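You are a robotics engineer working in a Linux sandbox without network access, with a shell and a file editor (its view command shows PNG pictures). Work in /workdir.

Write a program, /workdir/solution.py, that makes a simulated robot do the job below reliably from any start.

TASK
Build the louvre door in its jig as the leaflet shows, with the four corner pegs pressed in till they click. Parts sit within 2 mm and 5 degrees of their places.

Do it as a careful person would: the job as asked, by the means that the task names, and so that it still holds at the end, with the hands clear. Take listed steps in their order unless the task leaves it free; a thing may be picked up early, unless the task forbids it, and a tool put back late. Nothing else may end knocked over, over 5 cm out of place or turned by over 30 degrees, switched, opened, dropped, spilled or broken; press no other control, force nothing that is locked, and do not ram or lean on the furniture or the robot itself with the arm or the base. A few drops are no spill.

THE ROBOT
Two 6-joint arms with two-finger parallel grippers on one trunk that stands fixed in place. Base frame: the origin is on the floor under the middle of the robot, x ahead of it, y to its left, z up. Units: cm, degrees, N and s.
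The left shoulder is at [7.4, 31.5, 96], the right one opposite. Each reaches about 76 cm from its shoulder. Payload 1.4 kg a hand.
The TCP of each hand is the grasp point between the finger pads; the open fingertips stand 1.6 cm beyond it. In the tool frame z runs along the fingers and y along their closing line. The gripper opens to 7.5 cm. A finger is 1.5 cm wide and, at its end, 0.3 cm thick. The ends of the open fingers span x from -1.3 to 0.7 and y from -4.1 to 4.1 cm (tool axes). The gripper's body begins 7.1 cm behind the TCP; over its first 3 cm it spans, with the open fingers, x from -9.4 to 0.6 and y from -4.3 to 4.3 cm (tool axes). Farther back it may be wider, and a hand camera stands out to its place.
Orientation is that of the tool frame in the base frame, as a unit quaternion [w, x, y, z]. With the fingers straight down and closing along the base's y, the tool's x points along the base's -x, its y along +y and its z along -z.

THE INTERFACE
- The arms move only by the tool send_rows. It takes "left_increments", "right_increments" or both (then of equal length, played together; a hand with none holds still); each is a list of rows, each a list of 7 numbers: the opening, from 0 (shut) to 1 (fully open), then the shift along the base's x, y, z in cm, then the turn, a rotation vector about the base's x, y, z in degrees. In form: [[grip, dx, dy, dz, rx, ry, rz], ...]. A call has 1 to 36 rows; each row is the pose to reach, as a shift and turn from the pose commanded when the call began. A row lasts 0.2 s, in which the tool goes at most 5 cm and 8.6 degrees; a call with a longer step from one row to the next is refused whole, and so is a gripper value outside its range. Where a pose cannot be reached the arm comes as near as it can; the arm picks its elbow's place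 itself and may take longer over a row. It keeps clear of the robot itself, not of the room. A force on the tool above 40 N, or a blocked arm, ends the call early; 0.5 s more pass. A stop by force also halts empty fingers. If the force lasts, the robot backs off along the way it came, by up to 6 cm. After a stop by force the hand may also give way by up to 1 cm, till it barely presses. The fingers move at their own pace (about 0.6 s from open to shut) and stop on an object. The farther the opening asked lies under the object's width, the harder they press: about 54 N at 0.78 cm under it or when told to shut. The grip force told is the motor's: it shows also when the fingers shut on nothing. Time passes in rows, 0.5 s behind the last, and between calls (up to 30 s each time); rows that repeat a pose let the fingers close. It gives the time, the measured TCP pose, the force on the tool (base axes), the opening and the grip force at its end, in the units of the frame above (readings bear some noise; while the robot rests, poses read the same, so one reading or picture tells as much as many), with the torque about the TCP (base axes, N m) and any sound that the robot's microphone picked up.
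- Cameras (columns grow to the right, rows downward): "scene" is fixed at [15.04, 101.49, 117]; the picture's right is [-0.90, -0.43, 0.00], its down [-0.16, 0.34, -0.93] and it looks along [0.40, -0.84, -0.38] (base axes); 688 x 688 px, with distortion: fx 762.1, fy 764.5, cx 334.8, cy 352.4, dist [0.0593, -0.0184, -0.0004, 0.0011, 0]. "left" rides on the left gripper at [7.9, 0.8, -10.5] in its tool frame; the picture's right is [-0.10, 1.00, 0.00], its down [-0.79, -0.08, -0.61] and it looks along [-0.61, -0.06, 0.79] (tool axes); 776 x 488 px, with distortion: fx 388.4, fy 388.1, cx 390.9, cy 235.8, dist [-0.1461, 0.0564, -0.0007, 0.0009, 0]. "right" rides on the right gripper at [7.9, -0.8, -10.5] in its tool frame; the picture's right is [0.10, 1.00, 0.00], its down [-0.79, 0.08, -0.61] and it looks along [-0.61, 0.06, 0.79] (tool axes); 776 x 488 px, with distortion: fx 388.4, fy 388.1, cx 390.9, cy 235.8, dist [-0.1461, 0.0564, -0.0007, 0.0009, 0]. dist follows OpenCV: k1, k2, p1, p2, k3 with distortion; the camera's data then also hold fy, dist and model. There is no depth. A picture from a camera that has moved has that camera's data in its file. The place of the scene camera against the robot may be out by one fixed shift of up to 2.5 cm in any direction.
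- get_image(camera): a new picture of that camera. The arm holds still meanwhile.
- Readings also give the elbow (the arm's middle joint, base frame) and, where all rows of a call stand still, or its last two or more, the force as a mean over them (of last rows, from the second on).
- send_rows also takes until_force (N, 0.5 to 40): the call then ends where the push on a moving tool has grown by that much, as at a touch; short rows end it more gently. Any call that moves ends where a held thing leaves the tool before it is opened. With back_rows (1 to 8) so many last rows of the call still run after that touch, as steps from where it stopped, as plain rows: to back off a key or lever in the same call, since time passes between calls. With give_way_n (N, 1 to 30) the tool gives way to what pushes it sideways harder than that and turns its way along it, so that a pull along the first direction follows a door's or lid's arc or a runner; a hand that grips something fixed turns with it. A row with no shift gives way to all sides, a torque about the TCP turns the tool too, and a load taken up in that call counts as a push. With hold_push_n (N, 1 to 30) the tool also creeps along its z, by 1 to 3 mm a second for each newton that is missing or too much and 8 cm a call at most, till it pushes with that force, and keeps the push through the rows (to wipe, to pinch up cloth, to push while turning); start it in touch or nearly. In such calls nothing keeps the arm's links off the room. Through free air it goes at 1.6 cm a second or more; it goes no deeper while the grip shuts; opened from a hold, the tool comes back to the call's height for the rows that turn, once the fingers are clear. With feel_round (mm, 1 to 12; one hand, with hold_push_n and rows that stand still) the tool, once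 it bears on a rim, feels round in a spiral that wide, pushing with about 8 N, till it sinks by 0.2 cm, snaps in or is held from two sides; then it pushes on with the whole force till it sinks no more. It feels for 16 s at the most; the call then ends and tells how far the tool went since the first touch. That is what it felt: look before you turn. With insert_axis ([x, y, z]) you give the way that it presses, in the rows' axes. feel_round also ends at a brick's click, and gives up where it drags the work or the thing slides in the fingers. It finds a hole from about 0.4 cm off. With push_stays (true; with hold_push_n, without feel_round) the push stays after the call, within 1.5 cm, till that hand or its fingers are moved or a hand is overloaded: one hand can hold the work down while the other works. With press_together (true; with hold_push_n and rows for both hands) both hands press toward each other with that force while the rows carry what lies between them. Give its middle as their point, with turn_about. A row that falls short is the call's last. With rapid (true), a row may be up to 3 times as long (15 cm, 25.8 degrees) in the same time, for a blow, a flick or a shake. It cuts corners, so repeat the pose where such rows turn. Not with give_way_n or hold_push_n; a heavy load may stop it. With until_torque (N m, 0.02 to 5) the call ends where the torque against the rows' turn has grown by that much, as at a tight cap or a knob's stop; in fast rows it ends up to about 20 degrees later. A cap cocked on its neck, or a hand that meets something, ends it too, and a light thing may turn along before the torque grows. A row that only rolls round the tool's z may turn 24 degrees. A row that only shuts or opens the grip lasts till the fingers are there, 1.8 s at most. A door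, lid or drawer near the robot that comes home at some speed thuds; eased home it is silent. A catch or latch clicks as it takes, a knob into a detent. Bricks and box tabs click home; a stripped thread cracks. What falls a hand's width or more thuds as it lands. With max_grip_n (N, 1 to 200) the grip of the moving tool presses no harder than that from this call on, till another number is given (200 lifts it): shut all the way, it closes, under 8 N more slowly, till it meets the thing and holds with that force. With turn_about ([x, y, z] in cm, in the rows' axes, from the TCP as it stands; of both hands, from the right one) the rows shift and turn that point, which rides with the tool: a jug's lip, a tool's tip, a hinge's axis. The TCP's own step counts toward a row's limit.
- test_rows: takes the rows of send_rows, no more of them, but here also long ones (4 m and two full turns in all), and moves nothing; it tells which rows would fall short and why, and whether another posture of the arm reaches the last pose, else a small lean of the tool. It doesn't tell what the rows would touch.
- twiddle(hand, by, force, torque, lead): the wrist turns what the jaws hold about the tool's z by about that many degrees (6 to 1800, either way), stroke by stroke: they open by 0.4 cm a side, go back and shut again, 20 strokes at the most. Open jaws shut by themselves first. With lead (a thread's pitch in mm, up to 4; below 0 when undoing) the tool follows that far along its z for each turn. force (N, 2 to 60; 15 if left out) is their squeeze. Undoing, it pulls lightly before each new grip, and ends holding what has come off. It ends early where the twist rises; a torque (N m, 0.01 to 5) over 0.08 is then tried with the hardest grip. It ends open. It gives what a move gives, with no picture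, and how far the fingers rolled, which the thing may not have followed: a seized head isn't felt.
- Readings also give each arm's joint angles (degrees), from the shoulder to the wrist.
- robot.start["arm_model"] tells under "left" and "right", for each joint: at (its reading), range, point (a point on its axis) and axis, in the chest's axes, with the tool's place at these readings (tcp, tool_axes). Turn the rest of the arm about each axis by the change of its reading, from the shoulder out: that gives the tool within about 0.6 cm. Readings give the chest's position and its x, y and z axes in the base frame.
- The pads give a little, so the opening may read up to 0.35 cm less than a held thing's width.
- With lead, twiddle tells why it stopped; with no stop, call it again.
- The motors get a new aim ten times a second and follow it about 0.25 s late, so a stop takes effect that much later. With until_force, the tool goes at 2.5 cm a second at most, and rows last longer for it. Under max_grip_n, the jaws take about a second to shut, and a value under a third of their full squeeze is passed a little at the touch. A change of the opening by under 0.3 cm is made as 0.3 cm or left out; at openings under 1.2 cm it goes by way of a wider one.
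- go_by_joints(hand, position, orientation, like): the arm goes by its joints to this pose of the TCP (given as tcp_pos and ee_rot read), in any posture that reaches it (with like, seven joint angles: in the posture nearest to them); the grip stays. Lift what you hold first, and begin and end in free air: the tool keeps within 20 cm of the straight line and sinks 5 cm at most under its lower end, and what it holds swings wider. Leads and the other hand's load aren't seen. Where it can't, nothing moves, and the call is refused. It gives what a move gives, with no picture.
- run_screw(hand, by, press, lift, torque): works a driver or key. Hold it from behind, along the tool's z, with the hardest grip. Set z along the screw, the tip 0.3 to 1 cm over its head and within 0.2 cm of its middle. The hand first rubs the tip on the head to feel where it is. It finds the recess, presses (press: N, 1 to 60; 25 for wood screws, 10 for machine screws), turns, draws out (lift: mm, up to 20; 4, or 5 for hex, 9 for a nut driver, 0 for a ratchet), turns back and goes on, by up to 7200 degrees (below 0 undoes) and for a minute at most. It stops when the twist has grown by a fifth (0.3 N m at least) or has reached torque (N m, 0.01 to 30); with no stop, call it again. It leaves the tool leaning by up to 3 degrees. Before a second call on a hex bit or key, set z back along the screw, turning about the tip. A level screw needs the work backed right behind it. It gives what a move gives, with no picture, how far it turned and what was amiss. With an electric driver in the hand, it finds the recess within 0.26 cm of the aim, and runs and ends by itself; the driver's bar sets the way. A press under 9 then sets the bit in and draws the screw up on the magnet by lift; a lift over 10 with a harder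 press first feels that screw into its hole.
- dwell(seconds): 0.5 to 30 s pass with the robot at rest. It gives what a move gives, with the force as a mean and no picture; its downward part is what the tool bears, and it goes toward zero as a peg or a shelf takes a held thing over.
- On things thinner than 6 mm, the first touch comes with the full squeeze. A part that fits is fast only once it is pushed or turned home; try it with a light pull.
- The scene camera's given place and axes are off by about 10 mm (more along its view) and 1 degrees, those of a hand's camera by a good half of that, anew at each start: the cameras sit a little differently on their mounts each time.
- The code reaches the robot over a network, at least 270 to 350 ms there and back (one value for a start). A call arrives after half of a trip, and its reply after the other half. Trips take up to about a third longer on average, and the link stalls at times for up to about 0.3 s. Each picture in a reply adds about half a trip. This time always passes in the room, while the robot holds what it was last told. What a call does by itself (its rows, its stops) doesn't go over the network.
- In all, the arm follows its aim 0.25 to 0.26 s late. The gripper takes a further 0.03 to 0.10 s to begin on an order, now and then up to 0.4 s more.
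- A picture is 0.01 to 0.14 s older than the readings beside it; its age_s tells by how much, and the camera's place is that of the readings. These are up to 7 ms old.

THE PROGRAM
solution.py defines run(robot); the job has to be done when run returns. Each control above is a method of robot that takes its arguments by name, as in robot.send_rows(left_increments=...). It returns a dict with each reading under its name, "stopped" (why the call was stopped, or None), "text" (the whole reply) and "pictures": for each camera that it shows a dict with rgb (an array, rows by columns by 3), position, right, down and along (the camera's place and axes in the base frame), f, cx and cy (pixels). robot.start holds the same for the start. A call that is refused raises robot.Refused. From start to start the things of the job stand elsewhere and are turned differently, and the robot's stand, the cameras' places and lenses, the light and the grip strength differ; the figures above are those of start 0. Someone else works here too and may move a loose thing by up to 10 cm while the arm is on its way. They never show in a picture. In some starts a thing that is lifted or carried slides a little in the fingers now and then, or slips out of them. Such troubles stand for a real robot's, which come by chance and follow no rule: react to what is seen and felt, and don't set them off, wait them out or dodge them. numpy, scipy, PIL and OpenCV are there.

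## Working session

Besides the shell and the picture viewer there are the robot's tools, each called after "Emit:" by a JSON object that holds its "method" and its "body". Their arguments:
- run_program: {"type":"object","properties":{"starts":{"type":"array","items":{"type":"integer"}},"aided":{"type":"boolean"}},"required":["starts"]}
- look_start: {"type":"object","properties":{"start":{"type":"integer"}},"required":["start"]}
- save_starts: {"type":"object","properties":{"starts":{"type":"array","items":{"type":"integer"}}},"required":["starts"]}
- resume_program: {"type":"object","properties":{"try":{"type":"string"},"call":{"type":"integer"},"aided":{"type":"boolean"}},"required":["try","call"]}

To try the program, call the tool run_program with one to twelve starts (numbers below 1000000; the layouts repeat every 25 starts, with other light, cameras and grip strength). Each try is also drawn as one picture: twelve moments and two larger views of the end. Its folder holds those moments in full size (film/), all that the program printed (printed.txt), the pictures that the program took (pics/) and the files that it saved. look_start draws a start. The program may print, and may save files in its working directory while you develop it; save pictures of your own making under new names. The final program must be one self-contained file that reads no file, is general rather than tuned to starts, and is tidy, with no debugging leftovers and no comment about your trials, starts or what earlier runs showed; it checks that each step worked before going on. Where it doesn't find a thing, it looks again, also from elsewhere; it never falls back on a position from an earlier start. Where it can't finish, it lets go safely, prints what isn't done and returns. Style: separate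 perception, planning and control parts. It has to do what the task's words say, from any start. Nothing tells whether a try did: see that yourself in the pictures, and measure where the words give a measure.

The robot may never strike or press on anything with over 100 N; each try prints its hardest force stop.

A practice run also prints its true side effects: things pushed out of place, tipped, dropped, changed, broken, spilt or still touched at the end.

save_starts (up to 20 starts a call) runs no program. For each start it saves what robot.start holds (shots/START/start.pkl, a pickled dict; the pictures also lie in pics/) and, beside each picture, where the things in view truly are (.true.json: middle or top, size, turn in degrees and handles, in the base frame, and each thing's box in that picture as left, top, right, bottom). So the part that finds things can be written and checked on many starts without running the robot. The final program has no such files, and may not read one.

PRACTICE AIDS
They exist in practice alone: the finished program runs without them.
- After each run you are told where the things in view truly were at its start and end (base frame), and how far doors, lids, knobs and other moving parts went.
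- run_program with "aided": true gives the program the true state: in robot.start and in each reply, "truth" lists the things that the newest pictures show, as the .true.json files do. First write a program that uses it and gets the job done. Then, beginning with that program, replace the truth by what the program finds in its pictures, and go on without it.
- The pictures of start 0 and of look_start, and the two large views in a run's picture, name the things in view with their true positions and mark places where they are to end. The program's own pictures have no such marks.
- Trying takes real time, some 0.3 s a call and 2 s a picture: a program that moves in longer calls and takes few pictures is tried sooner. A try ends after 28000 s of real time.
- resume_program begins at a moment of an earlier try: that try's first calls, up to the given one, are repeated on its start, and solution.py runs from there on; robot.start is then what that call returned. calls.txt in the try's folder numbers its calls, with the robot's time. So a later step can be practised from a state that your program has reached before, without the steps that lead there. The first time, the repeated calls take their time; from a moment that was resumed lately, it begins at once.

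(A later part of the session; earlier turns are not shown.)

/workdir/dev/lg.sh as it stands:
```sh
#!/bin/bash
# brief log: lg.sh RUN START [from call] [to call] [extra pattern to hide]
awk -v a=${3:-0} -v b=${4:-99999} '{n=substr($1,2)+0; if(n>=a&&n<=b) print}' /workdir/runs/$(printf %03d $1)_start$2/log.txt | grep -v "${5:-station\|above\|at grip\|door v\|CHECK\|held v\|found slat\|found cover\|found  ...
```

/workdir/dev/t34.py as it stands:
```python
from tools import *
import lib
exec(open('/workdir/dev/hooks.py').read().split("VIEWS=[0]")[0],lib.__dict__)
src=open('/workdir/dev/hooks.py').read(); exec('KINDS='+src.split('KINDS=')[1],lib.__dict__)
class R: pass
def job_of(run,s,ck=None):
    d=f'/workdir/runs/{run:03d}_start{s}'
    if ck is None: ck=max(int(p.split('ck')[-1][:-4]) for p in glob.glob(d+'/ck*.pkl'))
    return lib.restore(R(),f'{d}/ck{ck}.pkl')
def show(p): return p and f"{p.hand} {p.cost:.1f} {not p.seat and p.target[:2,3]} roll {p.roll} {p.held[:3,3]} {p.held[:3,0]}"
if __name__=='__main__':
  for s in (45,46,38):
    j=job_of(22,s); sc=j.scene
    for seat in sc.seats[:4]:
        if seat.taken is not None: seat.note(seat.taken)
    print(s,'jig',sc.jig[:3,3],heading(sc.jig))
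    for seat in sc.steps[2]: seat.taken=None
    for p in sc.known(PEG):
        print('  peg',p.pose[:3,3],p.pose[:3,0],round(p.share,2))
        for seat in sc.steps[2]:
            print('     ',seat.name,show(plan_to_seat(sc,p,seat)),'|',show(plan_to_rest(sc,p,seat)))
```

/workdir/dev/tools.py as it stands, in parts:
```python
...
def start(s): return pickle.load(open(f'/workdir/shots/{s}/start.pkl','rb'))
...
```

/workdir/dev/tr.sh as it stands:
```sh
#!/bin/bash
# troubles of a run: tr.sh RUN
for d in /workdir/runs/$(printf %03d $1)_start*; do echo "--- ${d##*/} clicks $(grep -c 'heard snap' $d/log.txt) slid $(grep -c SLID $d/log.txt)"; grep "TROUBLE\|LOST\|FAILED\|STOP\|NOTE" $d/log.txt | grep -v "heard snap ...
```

```bash
cd /workdir; dev/tr.sh 45 30
```

```text
--- 045_start152 clicks 3 slid 1
[68] NOTE 68 left hand out of reach, approached as far as the arm can row 3 (row 3: the arm would meet the rob
[507] NOTE 507 right hand out of reach, approached as far as the arm can row 23 (row 23: joint 4 at its end (1
[508] NOTE 508 right hand out of reach, approached as far as the arm can row 1 (row 1: joint 4 at its end (1 i
[508] TROUBLE the arm was stopped on its way
[509] NOTE 509 right hand out of reach, approached as far as the arm can row 2 (row 2: joint 4 at its end (1 i
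[510] NOTE 510 right hand out of reach, approached as far as the arm can row 1 (row 1: joint 4 at its end (1 i
[510] TROUBLE the arm was stopped on its way
[511] NOTE 511 right hand out of reach, approached as far as the arm can row 1 (row 1: joint 4 at its end (1 i
[512] NOTE 512 right hand out of reach, approached as far as the arm can row 1 (row 1: joint 4 at its end (1 i
[512] TROUBLE the arm was stopped on its way
[513] NOTE 513 right hand out of reach, approached as far as the arm can row 1 (row 1: joint 4 at its end (1 i
[514] NOTE 514 right hand out of reach, approached as far as the arm can row 1 (row 1: joint 4 at its end (1 i
[514] TROUBLE the arm was stopped on its way
[515] NOTE 515 right hand out of reach, approached as far as the arm can row 1 (row 1: joint 4 at its end (1 i
[516] NOTE 516 right hand out of reach, approached as far as the arm can row 1 (row 1: joint 4 at its end (1 i
[516] TROUBLE the arm was stopped on its way
[517] NOTE 517 right hand out of reach, approached as far as the arm can row 1 (row 1: joint 4 at its end (1 i
[518] NOTE 518 right hand out of reach, approached as far as the arm can row 1 (row 1: joint 4 at its end (1 i
[518] TROUBLE the arm was stopped on its way
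[518] FAILED the arm was stopped on its way
--- 045_start166 clicks 4 slid 2
[355] LOST a peg was lost [ 46.98 -36.61 74.97]
--- 045_start167 clicks 4 slid 1
[91] TROUBLE the jig cannot be held anywhere
[466] LOST a peg was lost [ 35.61 -36.85 74.5 ]
[866] LOST a slat was lost [15.71 43.81 76.27]
[924] TROUBLE there is no slat in reach
[932] TROUBLE there is no slat in reach
[940] TROUBLE there is no slat in reach
[948] TROUBLE there is no slat in reach
[956] TROUBLE there is no slat in reach
[964] TROUBLE there is no slat in reach
[964] FAILED there is no slat in reach
--- 045_start168 clicks 4 slid 3
[421] TROUBLE the near left peg does not go in
[462] TROUBLE the near left peg does not go in
[503] TROUBLE the near left peg does not go in
--- 045_start182 clicks 3 slid 0
[69] NOTE 69 left hand out of reach, approached as far as the arm can row 1 (row 1: the arm would meet the rob
[502] TROUBLE there is no peg in reach
[526] TROUBLE there is no peg in reach
[554] TROUBLE there is no peg in reach
[586] TROUBLE there is no peg in reach
[614] TROUBLE there is no peg in reach
[646] NOTE 646 heard thud
[647] LOST a peg was lost [ 30.96 -24.63 74.87]
[673] STOP 673 stopped in row 2 (right hand): the arm was blocked (forearm on something outside); the commande
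[674] STOP 674 stopped in row 4 (right hand): the arm was blocked; the commanded pose is now the measured one
[675] STOP 675 stopped in row 3 (right hand): the arm was blocked (forearm on something outside); the commande
[676] STOP 676 stopped in row 3 (right hand): the arm was blocked (forearm on something outside); the commande
[677] STOP 677 stopped in row 2 (right hand): the arm was blocked (forearm on something outside); the commande
[678] STOP 678 stopped in row 10 (right hand): the arm was blocked; the commanded pose is now the measured one
[681] LOST a peg was lost [ 26.96 -53.43 74.67]
[682] STOP 682 stopped in row 7 (right hand): the arm was blocked (forearm on something outside); the commande
[683] STOP 683 stopped in row 3 (right hand): the arm was blocked; the commanded pose is now the measured one
[696] STOP 696 stopped in row 13 (right hand): the arm was blocked; the commanded pose is now the measured one
[697] STOP 697 stopped in row 3 (right hand): the arm was blocked; the commanded pose is now the measured one
[704] STOP 704 stopped in row 7 (right hand): the arm was blocked; the commanded pose is now the measured one
[706] STOP 706 stopped in row 6 (right hand): the arm was blocked (forearm on something outside); the commande
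[707] NOTE 707 right hand out of reach, approached as far as the arm can row 3 (row 3: joint 4 at its end (1 i
[708] STOP 708 stopped in row 7 (right hand): the arm was blocked; the commanded pose is now the measured one
[709] NOTE 709 right hand out of reach, approached as far as the arm can row 3 (row 3: joint 4 at its end (1 i
[709] TROUBLE the arm was stopped on its way
[709] FAILED the arm was stopped on its way
[710] STOP 710 stopped in row 4 (right hand): the arm was blocked; the commanded pose is now the measured one
[711] NOTE 711 right hand out of reach, approached as far as the arm can row 2 (row 2: joint 4 at its end (1 i
```

```bash
cd /workdir && dev/lg.sh 45 152 470 510 "station\|above\|door v\|CHECK\|either\|press" | cut -c1-250; grep -n "NOTE 507" runs/045_start152/log.txt; cat src/c_arm.py
```

```text
[473] held v108 n=17 s=0.85 [ 0.02 -0.03 -0.02 -0.01 -0.18 0.05] 
[481] strained v109 n=141 s=0.95 [ 0.2 0.63 -0.05 -0.04 -0.79 0.08]
[481] DEPTH near left peg 0.07 0.43
[485] in seat [(21, 0.68)]
[485] RESULT near left peg v110 (21, 0.68, ([ 0.31, -0.01, 0.05, 0.05, 1.13, 0.06]), (-0.27))
[495] NOTE 495 heard snap
[498] in seat [(24, 0.73)]
[498] RESULT near left peg v112 (24, 0.73, ([ 1.74, -0.05, -0.03, 0.06, 0.16, 0.4 ]), (-0.3))
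[498] == near right peg right cost 18.9 to rest [66.02 -9.52 74.49] roll -12 held [0.09 0.05 1.71] [ 0.82 -0. -0.57]
[501] part v113 22 0.46 [ 0.12 -0.11 -0.19 -0.1 -1. -1.25]
[504] at grip [-0.32 -0.16 0.02 0.34 -0.56 -0.12]
[507] NOTE 507 right hand out of reach, approached as far as the arm can row 23 (row 23: joint 4 at its end (1 is at the shoulder); short by 0.9 cm and 3.0 degrees)
[508] NOTE 508 right hand out of reach, approached as far as the arm can row 1 (row 1: joint 4 at its end (1 is at the shoulder); short by 0.7 cm and 1.0 degrees)
[508] TROUBLE the arm was stopped on its way
[509] NOTE 509 right hand out of reach, approached as far as the arm can row 2 (row 2: joint 4 at its end (1 is at the shoulder); short by 1.5 cm and 5.0 degrees)
[510] NOTE 510 right hand out of reach, approached as far as the arm can row 1 (row 1: joint 4 at its end (1 is at the shoulder); short by 0.7 cm and 1.0 degrees)
[510] TROUBLE the arm was stopped on its way
315:[507]    NOTE 507 right hand out of reach, approached as far as the arm can row 23 (row 23: joint 4 at its end (1 is at the shoulder); short by 0.9 cm and 3.0 degrees)


# ======================================================================================
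# Arm model
# ======================================================================================

SIDE = {"left": 1, "right": -1}
JOINT_LOW = np.array([-148.0, -88, 2, -88, 2, -118])
JOINT_HIGH = np.array([173.0, 118, 175, 88, 178, 118])
JOINT_STIFFNESS = np.array([90.0, 110, 85, 10, 10, 10])  # N m per radian
SHOULDER_OFFSET, UPPER_ARM, FOREARM, ELBOW_BEND, WRIST_LINK = 2.0, 26.4, 25.225, 13.76, 7.4
WRIST_TO_TCP = np.array([4.4, 0, 16.6])


def arm_base(hand):
    return np.array([6.0, 30.0 * SIDE[hand], 96.0])


def arm_points(hand, joints):
    """Shoulder, elbow, wrist pitch joint and wrist middle, and the tool's axes."""
    side = SIDE[hand]
    swing = rot(z=-side * joints[0])
    pitches = np.radians([joints[1], joints[1] + joints[2] - ELBOW_BEND, joints[1] + joints[2] + joints[3]])
    links = np.array([UPPER_ARM, FOREARM, WRIST_LINK])[:, None] * np.c_[np.sin(pitches), np.zeros(3), np.cos(pitches)]
    points = np.cumsum(np.vstack([[SHOULDER_OFFSET, 0, 0], links]), 0) @ swing.T + arm_base(hand)
    axes = swing @ rot(y=np.degrees(pitches[2])) @ rot(x=-side * (joints[4] - 90)) @ rot(z=-side * joints[5])
    return points, axes


def forward(hand, joints):
    points, axes = arm_points(hand, joints)
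    return pose(points[3] + axes @ WRIST_TO_TCP, axes)


def backward(hand, tools):
    """Joint angles for one tool pose or an array of them; the elbow is straight where it is out of reach."""
    side, axes = SIDE[hand], tools[..., :3, :3]
    wrist = tools[..., :3, 3] - axes @ WRIST_TO_TCP - arm_base(hand)
    swing = np.arctan2(wrist[..., 1], wrist[..., 0])
    cos, sin = np.cos(swing)[..., None], np.sin(swing)[..., None]
    outward, across = cos * axes[..., 0, :] + sin * axes[..., 1, :], cos * axes[..., 1, :] - sin * axes[..., 0, :]
    pitch = np.arctan2(outward[..., 2], axes[..., 2, 2]) % (2 * np.pi)
    out = np.hypot(wrist[..., 0], wrist[..., 1]) - SHOULDER_OFFSET - WRIST_LINK * np.sin(pitch)
    up = wrist[..., 2] - WRIST_LINK * np.cos(pitch)
    bend = np.clip((out ** 2 + up ** 2 - UPPER_ARM ** 2 - FOREARM ** 2) / (2 * UPPER_ARM * FOREARM), -1, 1)
    elbow = np.arccos(bend)
    lift = np.arctan2(out, up) - np.arctan2(FOREARM * np.sin(elbow), UPPER_ARM + FOREARM * bend)
    elbow = elbow + np.radians(ELBOW_BEND)
    return np.degrees(np.stack([-side * swing, lift, elbow, pitch - lift - elbow,
                                np.pi / 2 + side * np.arcsin(np.clip(across[..., 2], -1, 1)),
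                                -side * np.arctan2(across[..., 0], across[..., 1])], -1))


def give(hand, joints, force):
    """By how much the soft joints yield when the fingertips push with this force."""
    tips = np.array([apply(forward(hand, joints + step), (0, 0, FINGER_TIP)) for step in np.vstack([np.zeros(6), np.eye(6) * 0.01])])
    torques = np.degrees(tips[1:] - tips[0]) @ force
    return np.degrees(torques / JOINT_STIFFNESS)


def joint_room(joints):
    """Degrees left to the nearest joint limit or to a straight elbow; negative if there is none."""
    room = np.minimum(joints - JOINT_LOW, JOINT_HIGH - joints).min(-1)
    return np.minimum(room, (joints[..., 2] - ELBOW_BEND - 10) / 2)


class Calibration:
    """Maps joint readings to true tool poses: joint offsets, sag and the arm's foot, learnt from sightings of the jig."""

    ARM_SIGMAS = [1.5, 1.5, 1.5, 2.5, 2.5, 3.5] + [0.7, 0.7, 1.5, 1.0] + [0.5, 0.4, 0.3, 0.6, 0.6, 0.3]
    SIZE = len(ARM_SIGMAS)

    def __init__(self):
        self.state = np.zeros(2 * self.SIZE + 3)
        self.cov = np.diag(np.square(self.ARM_SIGMAS * 2 + [1.0] * 3))
        self.forget_jig(np.eye(4))

    def forget_jig(self, guess):
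        self.state[-3:] = guess[0, 3], guess[1, 3], heading(guess)
        self.hold_jig()
        self.loosen_jig(5, 10)

    def hold_jig(self):
        self.cov[-3:], self.cov[:, -3:] = 0, 0

    def loosen_jig(self, distance, angle):
        self.cov[-3:, -3:] += np.diag(np.square([distance, distance, angle]))

    def jig(self, state=None):
        x, y, yaw = (self.state if state is None else state)[-3:]
        return pose((x, y, JIG_FLOOR), rot(z=yaw))

    def tool(self, hand, joints, state=None):
        own = (self.state if state is None else state)[self.SIZE * HANDS.index(hand):][:self.SIZE]
        points, axes = arm_points(hand, joints)
        weight = points[3] + 5 * axes[:, 2]
        hinge = np.cross([0, 0, 1], points[0] - arm_base(hand)) / SHOULDER_OFFSET
        hinges = np.array([hinge, hinge, hinge, -SIDE[hand] * np.cross(hinge, points[3] - points[2]) / WRIST_LINK])
        levers = np.einsum("ij,ij->i", np.cross(weight - points, [0, 0, -1]), hinges)
        sag = np.r_[0, own[6:10] * (levers - [35, 25, 0, 0]) / [20, 20, 12, 12], 0]
        foot = pose(arm_base(hand))
        return foot @ from_twist(own[10:]) @ inverse(foot) @ forward(hand, joints + own[:6] + sag)

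    def truly(self, hand, reading):
        """The true pose of the tool for a pose that is read."""
        joints = backward(hand, reading)
        return self.tool(hand, joints) @ inverse(forward(hand, joints)) @ reading

    def as_read(self, hand, tool):
        """The pose that is read when the tool truly has this one."""
        reading = tool
        for _ in range(4):
            reading = tool @ inverse(self.truly(hand, reading)) @ reading
        return reading

    def room(self, hand, tools):
        """About how far the joints stay from their limits at these true poses."""
        joints = backward(hand, tools)
        return np.minimum(joint_room(joints), joint_room(joints - self.state[self.SIZE * HANDS.index(hand):][:6]))

    def slopes(self, function):
        here = inverse(function(self.state))
        return np.stack([to_twist(here @ function(self.state + step)) / 0.01
                         for step in np.eye(len(self.state)) * 0.01], 1)

    def tool_spread(self, hand, joints):
        """How far the tool may be from where it is thought to be, relative to the jig."""
        slopes = self.slopes(lambda state: inverse(self.jig(state)) @ self.tool(hand, joints, state))
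        return slopes @ self.cov @ slopes.T

    def learn(self, hand, joints, tool_in_jig, cov):
        """Take in one measured pose of the tool relative to the jig."""
        def predicted(state):
            return inverse(self.jig(state)) @ self.tool(hand, joints, state)

        before = self.state.copy()
        for _ in range(2):
            slopes = self.slopes(predicted)
            miss = to_twist(inverse(predicted(self.state)) @ tool_in_jig) + slopes @ (self.state - before)
            gain = self.cov @ slopes.T @ np.linalg.inv(slopes @ self.cov @ slopes.T + cov)
            self.state = before + gain @ miss
        self.cov = self.cov - gain @ slopes @ self.cov
        self.cov = (self.cov + self.cov.T) / 2
```

```bash
cd /workdir && sed -n 498,512p runs/045_start152/calls.txt | cut -c1-400; ls runs/045_start152 | grep -v "^v\|^ck"; dev/lg.sh 45 182 430 712 "station\|above\|door v\|CHECK\|either\|press" | cut -c1-200 | head -120
```

```text
498 953.5 s get_image
499 960.9 s send_rows
500 966.0 s send_rows
501 966.3 s get_image
502 968.7 s send_rows
503 969.8 s send_rows
504 971.5 s send_rows
505 972.8 s send_rows
506 974.7 s send_rows
507 980.3 s send_rows
508 981.5 s send_rows
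509 982.7 s send_rows
510 983.8 s send_rows
511 985.0 s send_rows
512 986.1 s send_rows
calls.txt
film
film.png
log.txt
pics
printed.txt
solution.py
[435] laid v100 (33, 0.87, ([-0.09, 0.29, 0.14, 0. , 0.37, -1.96]))
[435] found peg [34.37 11.71 77.33] yaw 30 tilt 10 share 0.85
[435] == near left peg left cost 3.7 to seat [34.37 11.71 77.33] roll 0 held [-0.34 0. 1.89] [-0.71 -0. 0.71]
[438] part v101 43 0.72 [ 0.06 -0.45 0.07 -0.09 -0.15 0.21]
[441] at grip [-0.04 0.1 0.02 0.26 -0.16 0.28]
[447] held v103 n=15 s=0.83 [ 0.01 0. -0.03 -0. 0.26 0.04] 
[455] strained v104 n=149 s=0.94 [-0.05 0.21 -0.01 -0.07 -0.44 0.33]
[455] DEPTH near left peg -0.03 0.1
[459] in seat [(26, 0.84)]
[459] RESULT near left peg v105 (26, 0.84, ([ 0.14, -0.02, -0.05, 0.09, -0.73, 0.47]), (-0.14))
[470] NOTE 470 heard snap
[473] in seat [(24, 0.69)]
[473] RESULT near left peg v107 (24, 0.69, ([ 1.61, 0. , -0.07, 0.09, -1.49, 0.2 ]), (-0.24))
[498] close peg [ 30.78 -24.77 74.95] 0.51 12 -> [ 30.52 -24.67 75.01] [ 0.91 -0.17 0.38] 0.66 30 [118, 119]
[502] close peg [ 30.46 -22.59 74.7 ] 0.48 7 -> [ 30.97 -24.56 74.16] [-0.55 0.23 -0.8 ] 0.62 25 [120, 121]
[502] found peg [ 30.52 -24.67 75.01] yaw -10 tilt 23 share 0.66
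[502] TROUBLE there is no peg in reach
[526] close peg [ 30.68 -24.75 74.92] 0.57 25 -> [ 30.5 -24.71 74.98] [-0.87 0.12 -0.48] 0.75 42 [132, 133]
[526] found peg [ 30.5 -24.71 74.98] yaw 172 tilt 29 share 0.75
[526] TROUBLE there is no peg in reach
[550] close peg [ 30.74 -24.71 74.72] 0.57 26 -> [ 30.84 -24.66 74.71] [-0.62 0.19 -0.76] 0.7 35 [144, 145]
[554] close peg [ 30.41 -22.73 75.02] 0.53 18 -> [ 30.43 -24.73 75.18] [-0.89 0.11 -0.45] 0.81 51 [146, 147]
[554] found peg [ 30.43 -24.73 75.18] yaw 173 tilt 27 share 0.81
[554] TROUBLE there is no peg in reach
[578] close peg [ 30.73 -24.69 74.79] 0.56 22 -> [ 30.49 -24.74 75.1 ] [-0.88 0.11 -0.46] 0.66 29 [158, 159]
[582] close peg [ 30.5 -22.59 74.75] 0.49 10 -> [ 30.46 -24.44 73.97] [ 0.91 0.16 -0.39] 0.55 11 [160, 161]
[586] close peg [ 30.69 -27.26 74.37] 0.46 3 -> [ 30.65 -26.53 73.92] [-0.03 1. -0.02] 0.88 24 [162, 163]
[586] found peg [ 30.49 -24.74 75.1 ] yaw 173 tilt 28 share 0.66
[586] TROUBLE there is no peg in reach
[610] close peg [ 30.73 -24.76 74.89] 0.53 18 -> [ 30.52 -24.67 74.84] [-0.82 0.13 -0.55] 0.68 33 [174, 175]
[614] close peg [ 30.48 -22.54 74.77] 0.45 1 -> [ 31.14 -24.56 74.1 ] [-0.41 0.23 -0.88] 0.61 22 [176, 177]
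[614] found peg [ 30.52 -24.67 74.84] yaw 171 tilt 42 share 0.68
[614] TROUBLE there is no peg in reach
[638] close peg [ 30.74 -24.7 74.77] 0.55 20 -> [ 30.85 -24.61 74.46] [-0.62 0.19 -0.76] 0.74 39 [188, 189]
[638] found peg [ 30.85 -24.61 74.86] yaw 163 tilt 71 share 0.74
[638] == near right peg right cost 6.0 to rest [ 30.85 -24.61 74.86] roll 0 held [-0.12 -0. 2.26] [-0.6 0.44 0.67]
[640] part v190 35 0.62 [-0.08 -0.08 -0.03 -0.02 0.36 -1.15]
[644] at grip [ 0.08 0.08 0.03 -0.35 -0. -0.05]
[645] width 0.00
[646] NOTE 646 heard thud
[647] LOST a peg was lost [ 30.96 -24.63 74.87]
[657] close peg [ 27.11 -46.36 74.98] 0.62 16 -> [ 26.9 -48.66 75.22] [ 0.25 0.39 -0.89] 0.46 2 [194, 195]
[661] close peg [ 27.52 -53.49 74.3 ] 0.62 16 -> [ 27.06 -54.09 75.05] [-0.01 1. -0.08] 0.5 8 [196, 197]
[665] close peg [ 26.99 -39.67 74.81] 0.61 13 -> [ 26.8 -40.56 74.77] [ 0.26 -0.53 -0.81] 0.39 -9 [198, 199]
[669] close peg [ 27.1 -45.93 74.9 ] 0.62 13 -> [ 26.76 -46.29 75.5 ] [ 0.01 0.99 -0.11] 0.47 4 [200, 201]
[669] found peg [ 27.06 -54.09 75.05] yaw 90 tilt 4 share 0.50
[669] == near right peg right cost 8.6 to rest [ 27.06 -54.09 75.05] roll 0 held [0.03 0. 1.2 ] [ 1. -0. 0.09]
[672] part v202 18 0.46 [ 0.7 0.1 -0.33 0.06 0.46 -0.05]
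[673] STOP 673 stopped in row 2 (right hand): the arm was blocked (forearm on something outside); the commanded pose is now the measured one
[674] STOP 674 stopped in row 4 (right hand): the arm was blocked; the commanded pose is now the measured one
[675] STOP 675 stopped in row 3 (right hand): the arm was blocked (forearm on something outside); the commanded pose is now the measured one
[676] STOP 676 stopped in row 3 (right hand): the arm was blocked (forearm on something outside); the commanded pose is now the measured one
[677] STOP 677 stopped in row 2 (right hand): the arm was blocked (forearm on something outside); the commanded pose is now the measured one
[678] STOP 678 stopped in row 10 (right hand): the arm was blocked; the commanded pose is now the measured one
[678] at grip [ 2.72 0.64 -3.5 0.38 -0.06 -4.69]
[679] width 0.00
[681] LOST a peg was lost [ 26.96 -53.43 74.67]
[682] STOP 682 stopped in row 7 (right hand): the arm was blocked (forearm on something outside); the commanded pose is now the measured one
[683] STOP 683 stopped in row 3 (right hand): the arm was blocked; the commanded pose is now the measured one
[691] close peg [ 25.22 -48.26 77.14] 0.69 36 -> [ 26.02 -48.15 77.36] [ 0.08 -0.99 -0.13] 0.43 -2 [205, 206]
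[695] close peg [ 24.99 -44.84 77.36] 0.66 31 -> [ 25.85 -44.69 77.49] [ 0.12 -0.95 -0.27] 0.39 -7 [207, 208]
[696] STOP 696 stopped in row 13 (right hand): the arm was blocked; the commanded pose is now the measured one
[697] STOP 697 stopped in row 3 (right hand): the arm was blocked; the commanded pose is now the measured one
[699] close peg [ 25.27 -57.46 77.83] 0.64 26 -> [ 26.8 -57.63 77.15] [ 0.23 -0.81 -0.53] 0.52 6 [209]
[703] close peg [ 64.55 -57.44 74.11] 0.59 25 -> [ 64.45 -57.14 74.02] [-0.41 0.04 -0.91] -0.0 -31 [210, 211]
[704] STOP 704 stopped in row 7 (right hand): the arm was blocked; the commanded pose is now the measured one
[706] STOP 706 stopped in row 6 (right hand): the arm was blocked (forearm on something outside); the commanded pose is now the measured one
[707] NOTE 707 right hand out of reach, approached as far as the arm can row 3 (row 3: joint 4 at its end (1 is at the shoulder); short by 1.3 cm and 0.0 degrees)
[707] close peg [ 30.14 -63.23 74.08] 0.71 15 -> [ 30.14 -63.23 74.08] [1. 0.01 0. ] 0.0 0 []
[707] found peg [ 26.8 -57.63 77.15] yaw -74 tilt 54 share 0.52
[707] == near right peg right cost 12.4 to seat [ 26.8 -57.63 77.15] roll 0 held [-0.34 0. 1.89] [-0.71 0. 0.71]
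[708] STOP 708 stopped in row 7 (right hand): the arm was blocked; the commanded pose is now the measured one
[709] NOTE 709 right hand out of reach, approached as far as the arm can row 3 (row 3: joint 4 at its end (1 is at the shoulder); short by 0.7 cm and 0.0 degrees)
[709] TROUBLE the arm was stopped on its way
[709] FAILED the arm was stopped on its way
[710] STOP 710 stopped in row 4 (right hand): the arm was blocked; the commanded pose is now the measured one
[711] NOTE 711 right hand out of reach, approached as far as the arm can row 2 (row 2: joint 4 at its end (1 is at the shoulder); short by 1.6 cm and 0.0 degrees)
```

```bash
cd /workdir/dev && python3 t46.py 45:182:118:30.5:-24.7:75 45:182:119:30.5:-24.7:75 45:182:146:30.5:-24.7:75 45:182:147:30.5:-24.7:75 45:182:190:30.5:-24.7:75 45:182:202 2>&1 | tail -3; cat t46.py
```

```text
from t34 import *
# run:start:view:x:y:z  -> picture with the expected place marked
ims=[]
for a in sys.argv[1:]:
    r,s,k,*p=a.split(':'); v=load_view((int(r),int(s)),int(k)); i=v.rgb.copy(); cv2.putText(i,':'.join((r,s,k)),(5,480),0,.7,(255,0,255),2)
    if p: cv2.circle(i,tuple(v.pixels(np.array(p,float)).round().astype(int)),3,(0,255,255),-1)
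    ims.append(i[:, 90:690])
save('/tmp/a.png',ims,3)
```

View /tmp/a.png

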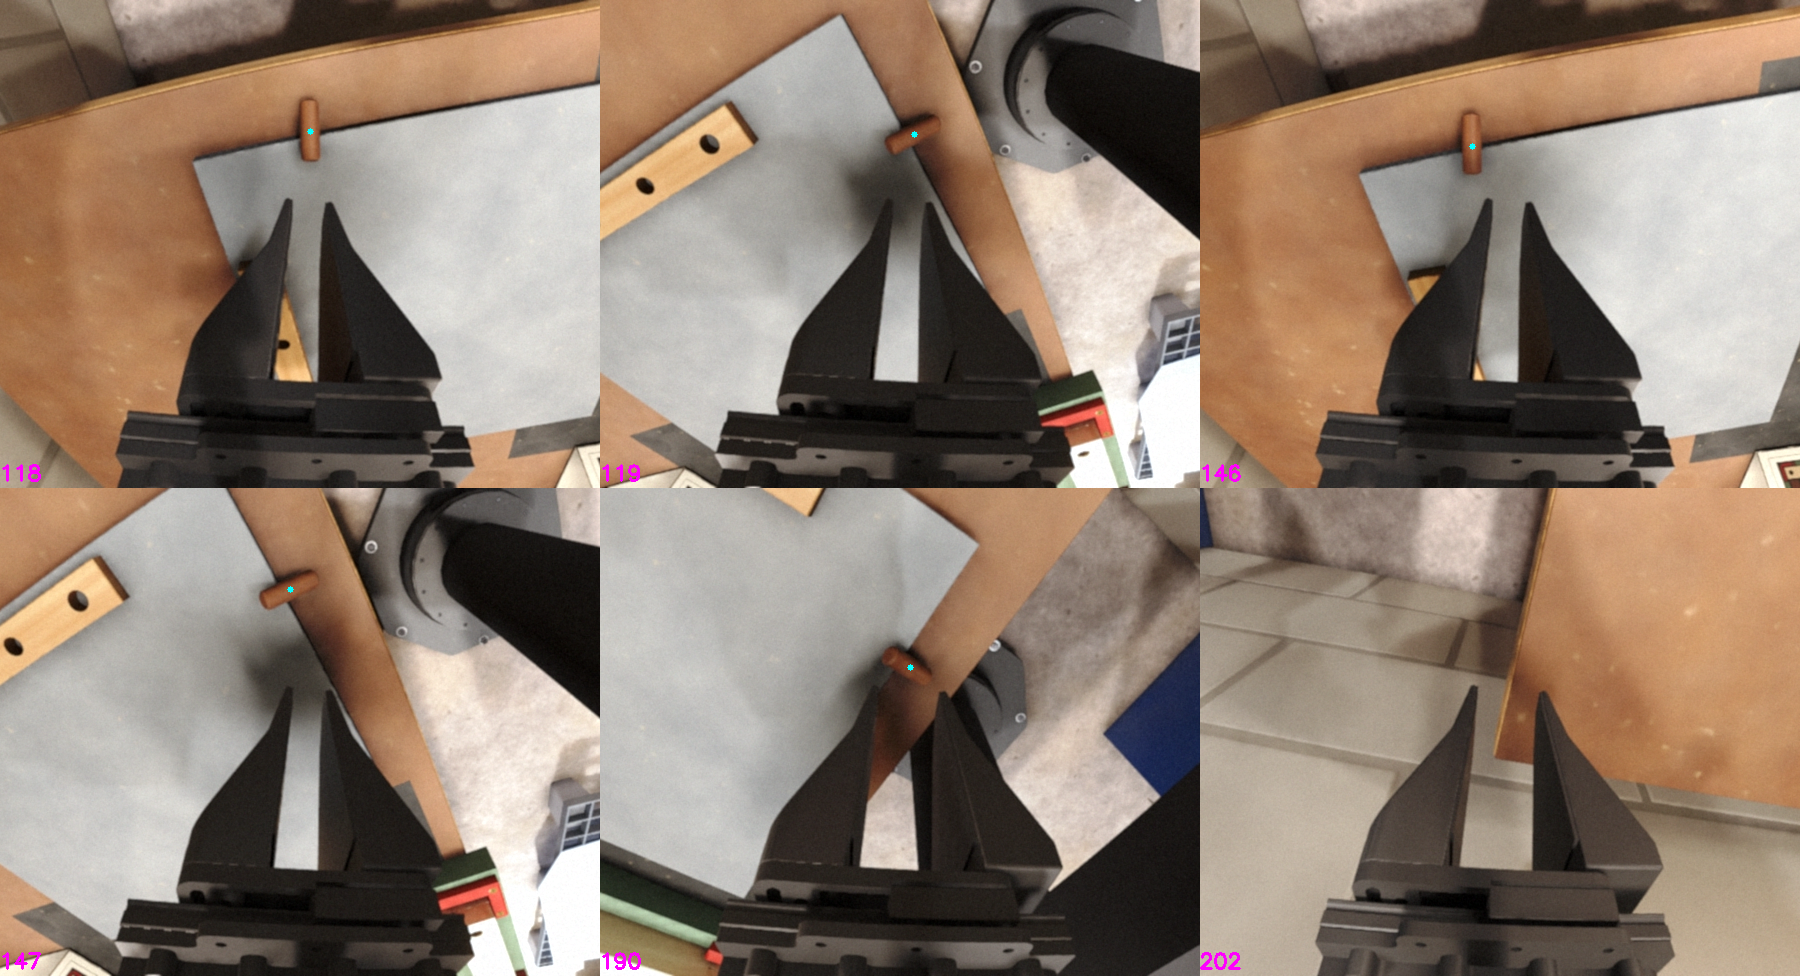

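View /workdir/runs/045_start182/film.png

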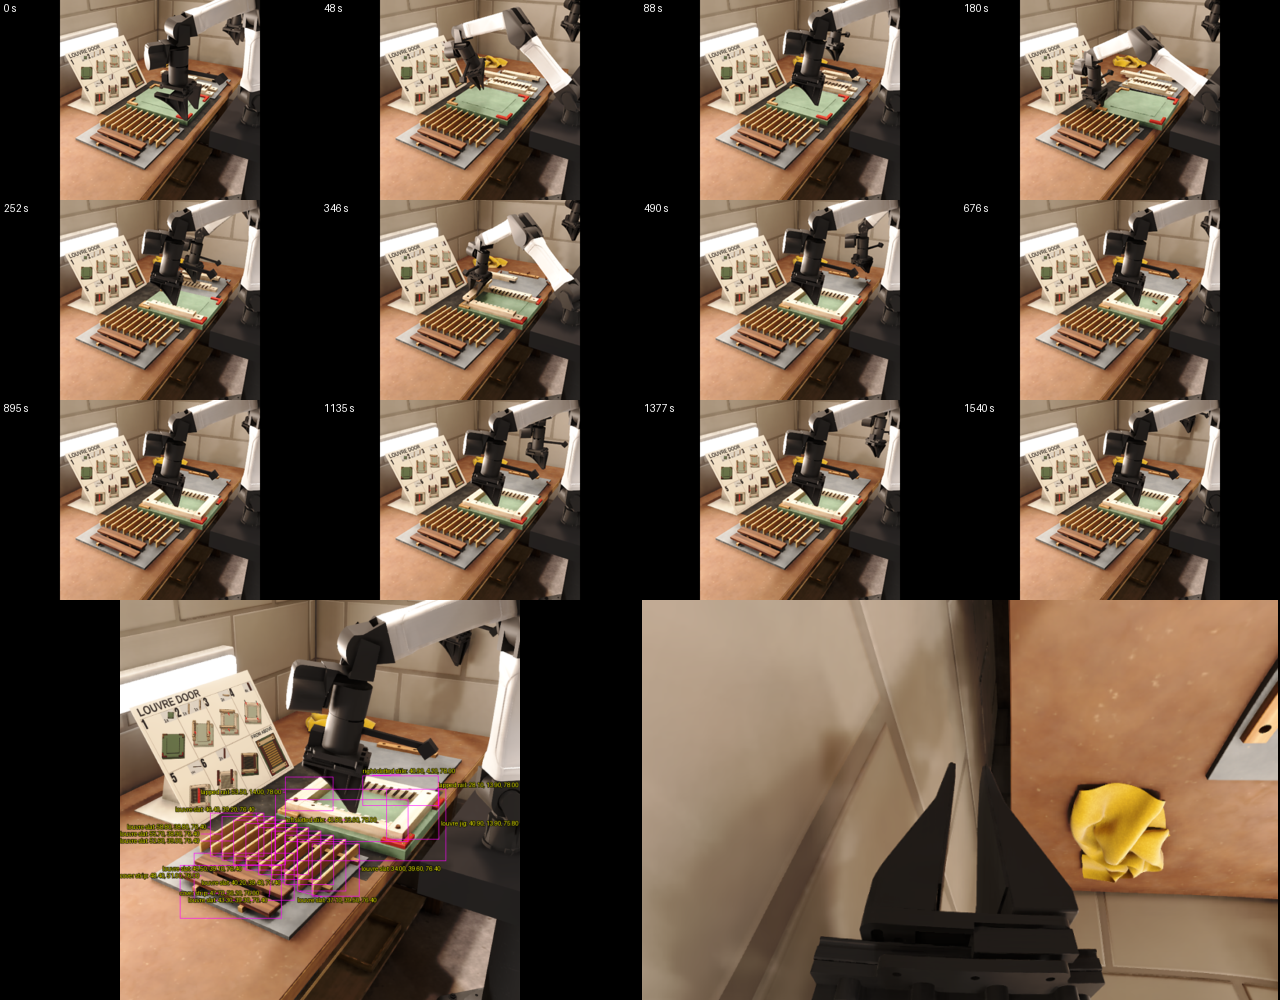

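```bash
cd /workdir && grep -h "close peg\|found peg" runs/045_start{152,166,167,168}/log.txt | sed 's/  */ /g' | cut -c1-140; dev/lg.sh 45 182 0 430 | grep "close peg\|found peg"; cat > solution.py <<'EOF'
def run(robot):
    print(robot.start["right_joint angles"], robot.start["right_tcp_pos"], robot.start["right_ee_rot"])
    print(robot.start["arm_model"]["right"] if "arm_model" in robot.start else "")
EOF
```

```text
[273] close peg [ 62.15 -35.15 74.95] 0.77 87 -> [ 62.69 -35.33 74.64] [0.89 0.46 0.02] 0.8 50 [68, 69]
[278] close peg [ 31.55 -24.46 75.39] 0.8 73 -> [ 31.55 -24.44 75.49] [ 0.91 0.42 -0.04] 0.76 44 [70, 71]
[282] close peg [65.4 -9.77 74.66] 0.66 64 -> [66.02 -9.52 74.15] [-0.47 -0.88 -0.06] 0.75 36 [72, 73]
[287] close peg [ 61.2 -34.34 75.54] 0.61 52 -> [ 61.84 -35.05 75.78] [ 0.9 0.43 -0.07] 0.5 8 [74, 75]
[292] close peg [ 37.66 -32.43 74.76] 0.7 49 -> [ 37.87 -32.61 74.42] [ 0.99 0.02 -0.11] 0.72 39 [76, 77]
[292] found peg [ 62.69 -35.33 74.64] yaw 27 tilt 4 share 0.80
[292] found peg [ 31.55 -24.44 75.49] yaw 25 tilt 2 share 0.76
[292] found peg [ 37.87 -32.61 74.48] yaw 1 tilt 12 share 0.72
[292] found peg [66.02 -9.52 74.49] yaw -118 tilt 3 share 0.75
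[315] found peg [34.45 10.87 77.36] yaw 152 tilt 0 share 0.97
[380] found peg [34.58 10.98 77.37] yaw 152 tilt 10 share 0.89
[460] found peg [34.43 10.49 77.34] yaw 152 tilt 20 share 0.96
[532] found peg [65.96 -9.49 74.49] yaw -121 tilt 2 share 0.56
[212] close peg [ 36.01 -34.98 74.8 ] 0.8 107 -> [ 36.11 -35.21 75.09] [-0.82 0.54 0.18] 0.89 63 [61, 62]
[216] close peg [ 46.68 -36.29 74.8 ] 0.82 103 -> [ 46.98 -36.61 74.97] [0.73 0.68 0.03] 0.88 60 [63, 64]
[220] close peg [ 46.2 -35.87 75.2 ] 0.77 88 -> [ 46.95 -36.57 74.93] [ 0.73 0.69 -0.02] 0.86 57 [65, 66]
[224] close peg [ 52.65 -34.8 74.9 ] 0.72 75 -> [ 53.16 -34.7 75.49] [ 0.96 -0.27 0.01] 0.74 41 [67, 68]
[224] found peg [ 36.11 -35.21 75.09] yaw 147 tilt 10 share 0.89
[224] found peg [ 46.98 -36.61 74.97] yaw 43 tilt 5 share 0.88
[224] found peg [ 53.16 -34.7 75.49] yaw -15 tilt 1 share 0.74
[248] found peg [35.57 10.1 77.39] yaw 180 tilt 0 share 0.77
[307] found peg [35.24 10.3 77.34] yaw -0 tilt 0 share 0.79
[365] close peg [ 41.19 -33.16 75.04] 0.75 63 -> [ 41.26 -32.96 74.66] [ 0.99 0.16 -0.06] 0.87 54 [95, 96]
[369] close peg [ 45.2 -31.08 75.48] 0.71 60 -> [ 45.22 -31.09 75.44] [-0.78 -0.62 -0.06] 0.88 60 [97, 98]
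[369] found peg [ 45.22 -31.09 75.44] yaw -142 tilt 3 share 0.88
[369] found peg [ 41.26 -32.96 74.66] yaw 9 tilt 4 share 0.87
[386] found peg [34.9 10.37 77.38] yaw 179 tilt 0 share 0.94
[443] found peg [30.91 9.94 77.33] yaw -112 tilt 20 share 0.85
[253] close peg [ 46.71 -20.4 75.4 ] 0.87 141 -> [ 46.81 -20.31 76.05] [ 0.33 0.94 -0.07] 0.98 74 [65, 66]
[257] close peg [ 35.28 -36.44 74.61] 0.78 95 -> [ 35.61 -36.85 74.4 ] [ 0.99 0.04 -0.13] 0.65 29 [67, 68]
[261] close peg [ 42.12 -35.35 74.74] 0.69 77 -> [ 42.14 -35.34 74.75] [ 1. -0.07 0.06] 0.74 40 [69, 70]
[265] close peg [ 25.28 -34.75 74.53] 0.5 16 -> [ 25.3 -34.77 75.19] [ 0.57 -0.69 -0.44] 0.64 27 [71, 72]
[269] close peg [ 34.87 -35.67 75.29] 0.49 11 -> [ 35.54 -36.83 74.38] [ 0.99 0.06 -0.11] 0.62 25 [73, 74]
[273] close peg [ 41.64 -34.18 75.11] 0.45 3 -> [ 42.26 -35.35 74.83] [ 1. -0.08 -0.02] 0.75 43 [75, 76]
[277] close peg [ 34.86 -35.64 75.32] 0.44 0 -> [ 35.55 -36.8 74.62] [ 0.99 0.07 -0.13] 0.58 19 [77, 78]
[281] close peg [ 41.68 -34.14 75.13] 0.43 -4 -> [ 42.2 -35.38 74.9 ] [ 1. -0.06 -0.05] 0.8 49 [79, 80]
[281] found peg [ 46.81 -20.31 76.05] yaw 71 tilt 4 share 0.98
[281] found peg [ 42.2 -35.38 74.9 ] yaw -4 tilt 3 share 0.80
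[281] found peg [ 35.61 -36.85 74.5 ] yaw 2 tilt 8 share 0.65
[281] found peg [ 25.3 -34.77 75.19] yaw -51 tilt 26 share 0.64
[299] found peg [29.64 14.3 77.34] yaw 91 tilt 0 share 0.68
[358] found peg [29.5 14.1 77.34] yaw 90 tilt 0 share 0.60
[423] found peg [38.2 14.1 77.36] yaw -61 tilt 0 share 0.97
[476] close peg [52.1 -3.31 79.68] 0.79 40 -> [53.01 -2.79 81.63] [ 0.41 0.72 -0.57] -0.02 -19 [118, 119]
[480] close peg [ 35.46 -37.04 74.33] 0.63 37 -> [ 35.4 -36.76 74.47] [ 1. 0.01 -0.02] 0.65 28 [120, 121]
[484] close peg [48.81 -0.38 76.85] 0.67 32 -> [48.62 0.64 77.61] [ 0.94 -0.2 0.29] 0.45 1 [122, 123]
[488] close peg [46.28 -0.66 76.99] 0.56 20 -> [46.46 1.04 77.5 ] [-0.43 0.12 -0.89] 0.22 -23 [124, 125]
[492] close peg [ 16.1 -33.99 74.05] 0.88 13 -> [ 15.7 -33.74 74.05] [ 0.49 -0.21 -0.84] -0.0 0 [126, 127]
[492] found peg [ 35.4 -36.76 74.49] yaw 1 tilt 1 share 0.65
[511] found peg [28.75 9.99 77.39] yaw 119 tilt 0 share 0.86
[245] close peg [ 48.58 -52.02 75.01] 0.91 131 -> [ 48.89 -52.25 74.99] [-0.48 0.87 -0.09] 0.79 48 [64, 65]
[249] close peg [ 36.44 -40.2 75.69] 0.76 68 -> [ 36.52 -40.06 75.53] [ 0.3 -0.94 -0.19] 0.81 50 [66, 67]
[253] close peg [ 37.31 -37.39 75.65] 0.63 41 -> [ 37.12 -37.49 76.08] [ 0.2 -0.98 -0.08] 0.96 70 [68, 69]
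[257] close peg [ 38.85 -51.92 74.73] 0.64 34 -> [ 38.8 -51.95 75.02] [-0.76 0.62 -0.17] 0.79 48 [70, 71]
[257] found peg [ 37.12 -37.49 76.08] yaw -78 tilt 5 share 0.96
[257] found peg [ 36.52 -40.06 75.53] yaw -72 tilt 11 share 0.81
[257] found peg [ 38.8 -51.95 75.02] yaw 141 tilt 10 share 0.79
[257] found peg [ 48.89 -52.25 74.99] yaw 119 tilt 5 share 0.79
[277] found peg [34.32 -1.03 77.34] yaw -31 tilt 0 share 0.96
[421] found peg [ 36.28 -40.06 75.53] yaw -74 tilt 7 share 0.73
[462] found peg [ 36.57 -40.17 75.6 ] yaw -74 tilt 7 share 0.63
[503] found peg [ 37.23 -39.87 75.65] yaw -75 tilt 7 share 0.71
[258] close peg [ 61.68 -25.76 75.44] 0.77 109 -> [ 61.45 -25.93 75.72] [-0.37 0.93 -0. ] 0.8 51 [65, 66]
[262] close peg [ 47.08 -35.54 75.12] 0.7 78 -> [ 47.2 -35.9 75.41] [-0. -1. 0.05] 0.92 67 [67, 68]
[266] close peg [ 34.29 -30.46 74.92] 0.78 66 -> [ 34.13 -30.42 75.08] [-0.38 0.92 0.04] 0.91 63 [69, 70]
[270] close peg [ 30.79 -24.46 75. ] 0.51 14 -> [ 30.66 -24.44 74.8 ] [-0.87 0.03 -0.5 ] 0.72 39 [71, 72]
[270] found peg [ 47.2 -35.9 75.41] yaw -90 tilt 3 share 0.92
[270] found peg [ 34.13 -30.42 75.22] yaw 112 tilt 2 share 0.91
[270] found peg [ 61.45 -25.93 75.72] yaw 112 tilt 0 share 0.80
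[270] found peg [ 30.66 -24.44 74.8 ] yaw 178 tilt 35 share 0.72
[294] found peg [35.03 11.85 77.33] yaw 152 tilt 0 share 0.95
[356] found peg [34.94 11.89 77.34] yaw 153 tilt 10 share 0.89
```

Emit:
{"method": "resume_program", "body": {"try": "045_start152", "call": 507, "aided": true}}

```text
start 152: the program ran to its end; ended at 980 s after 0 calls; force stops 0; side effects: lv peg3 is still touched; picture: runs/046_start152/film.png
truly, at the start (base frame, cm): louvre jig middle [47.5, 14.0, 75.8], turned -90.0 degrees; left slotted stile middle [47.5, -5.5, 76.3], turned -90.0 degrees; lapped rail middle [47.5, -18.5, 76.3], turned 0.0 degrees; cover strip middle [44.8, 59.7, 76.0], turned -85.0 degrees; right slotted stile middle [47.5, -11.9, 76.3], turned -90.0 degrees; lapped rail middle [47.5, -24.9, 76.3], turned 0.0 degrees; cover strip middle [45.4, 54.0, 76.0], turned -85.0 degrees; louvre slat middle [32.6, 40.8, 76.4], turned -85.0 degrees; louvre slat middle [35.7, 41.1, 76.4], turned -85.0 degrees; louvre slat middle [38.8, 41.4, 76.4], turned -85.0 degrees; louvre slat middle [41.9, 41.7, 76.4], turned -85.0 degrees; louvre slat middle [45.0, 42.0, 76.4], turned -85.0 degrees; louvre slat middle [48.1, 42.3, 76.4], turned -85.0 degrees; louvre slat middle [51.2, 42.6, 76.4], turned -85.0 degrees; louvre slat middle [54.2, 42.8, 76.4], turned -85.0 degrees; louvre slat middle [57.3, 43.1, 76.4], turned -85.0 degrees
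truly, at the end (base frame, cm): louvre jig middle [41.1, 13.7, 75.8], turned -90.0 degrees; left slotted stile middle [41.1, 23.4, 78.0], turned -90.0 degrees; lapped rail middle [28.3, 13.7, 78.0], turned 90.0 degrees; cover strip middle [44.8, 59.7, 76.0], turned -85.0 degrees; right slotted stile middle [41.1, 4.0, 78.0], turned -90.0 degrees; lapped rail middle [53.7, 13.7, 78.0], turned -90.0 degrees; cover strip middle [45.4, 54.0, 76.0], turned -85.0 degrees; louvre slat middle [32.6, 40.8, 76.4], turned -85.0 degrees; louvre slat middle [35.7, 41.1, 76.4], turned -85.0 degrees; louvre slat middle [38.8, 41.4, 76.4], turned -85.0 degrees; louvre slat middle [41.9, 41.7, 76.4], turned -85.0 degrees; louvre slat middle [45.0, 42.0, 76.4], turned -85.0 degrees; louvre slat middle [48.1, 42.3, 76.4], turned -85.0 degrees; louvre slat middle [51.2, 42.6, 76.4], turned -85.0 degrees; louvre slat middle [54.2, 42.8, 76.4], turned -85.0 degrees; louvre slat middle [57.3, 43.1, 76.4], turned -85.0 degrees
[61.3, 67.5, 0.0, 27.7, 86.8, 124.2, 91.7] [35.3, 11.72, 86.28] [0.282, 0.246, 0.924, -0.084]
{'at': [47.51, 24.38, 0.0, 72.71, 82.87, 89.8, 47.31], 'range': [[-148.0, 173.0], [-88.0, 118.0], [0.0, 0.0], [2.0, 175.0], [-88.0, 88.0], [2.0, 178.0], [-118.0, 118.0]], 'point': [[6.0, -30.0, -4.09], [7.35, -28.52, 0.0], [7.35, -28.52, 0.0], [14.71, -20.49, 24.05], [31.63, -2.02, 26.98], [34.31, 0.9, 19.58], [31.63, -2.0, 16.05]], 'axis': [[0.0, 0.0, 1.0], [-0.7374, 0.6755, 0.0], [0.0, 0.0, 0.0], [-0.7374, 0.6755, 0.0], [-0.7374, 0.6755, 0.0], [-0.6755, -0.7374, -0.0008], [-0.0021, 0.003, -1.0]], 'slides': [False, False, False, False, False, False, False], 'tcp': [27.2, -1.98, 2.96], 'tool_axes': [[-1.0, -0.0033, 0.0021], [-0.0033, 1.0, 0.003], [-0.0021, 0.003, -1.0]]}
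```

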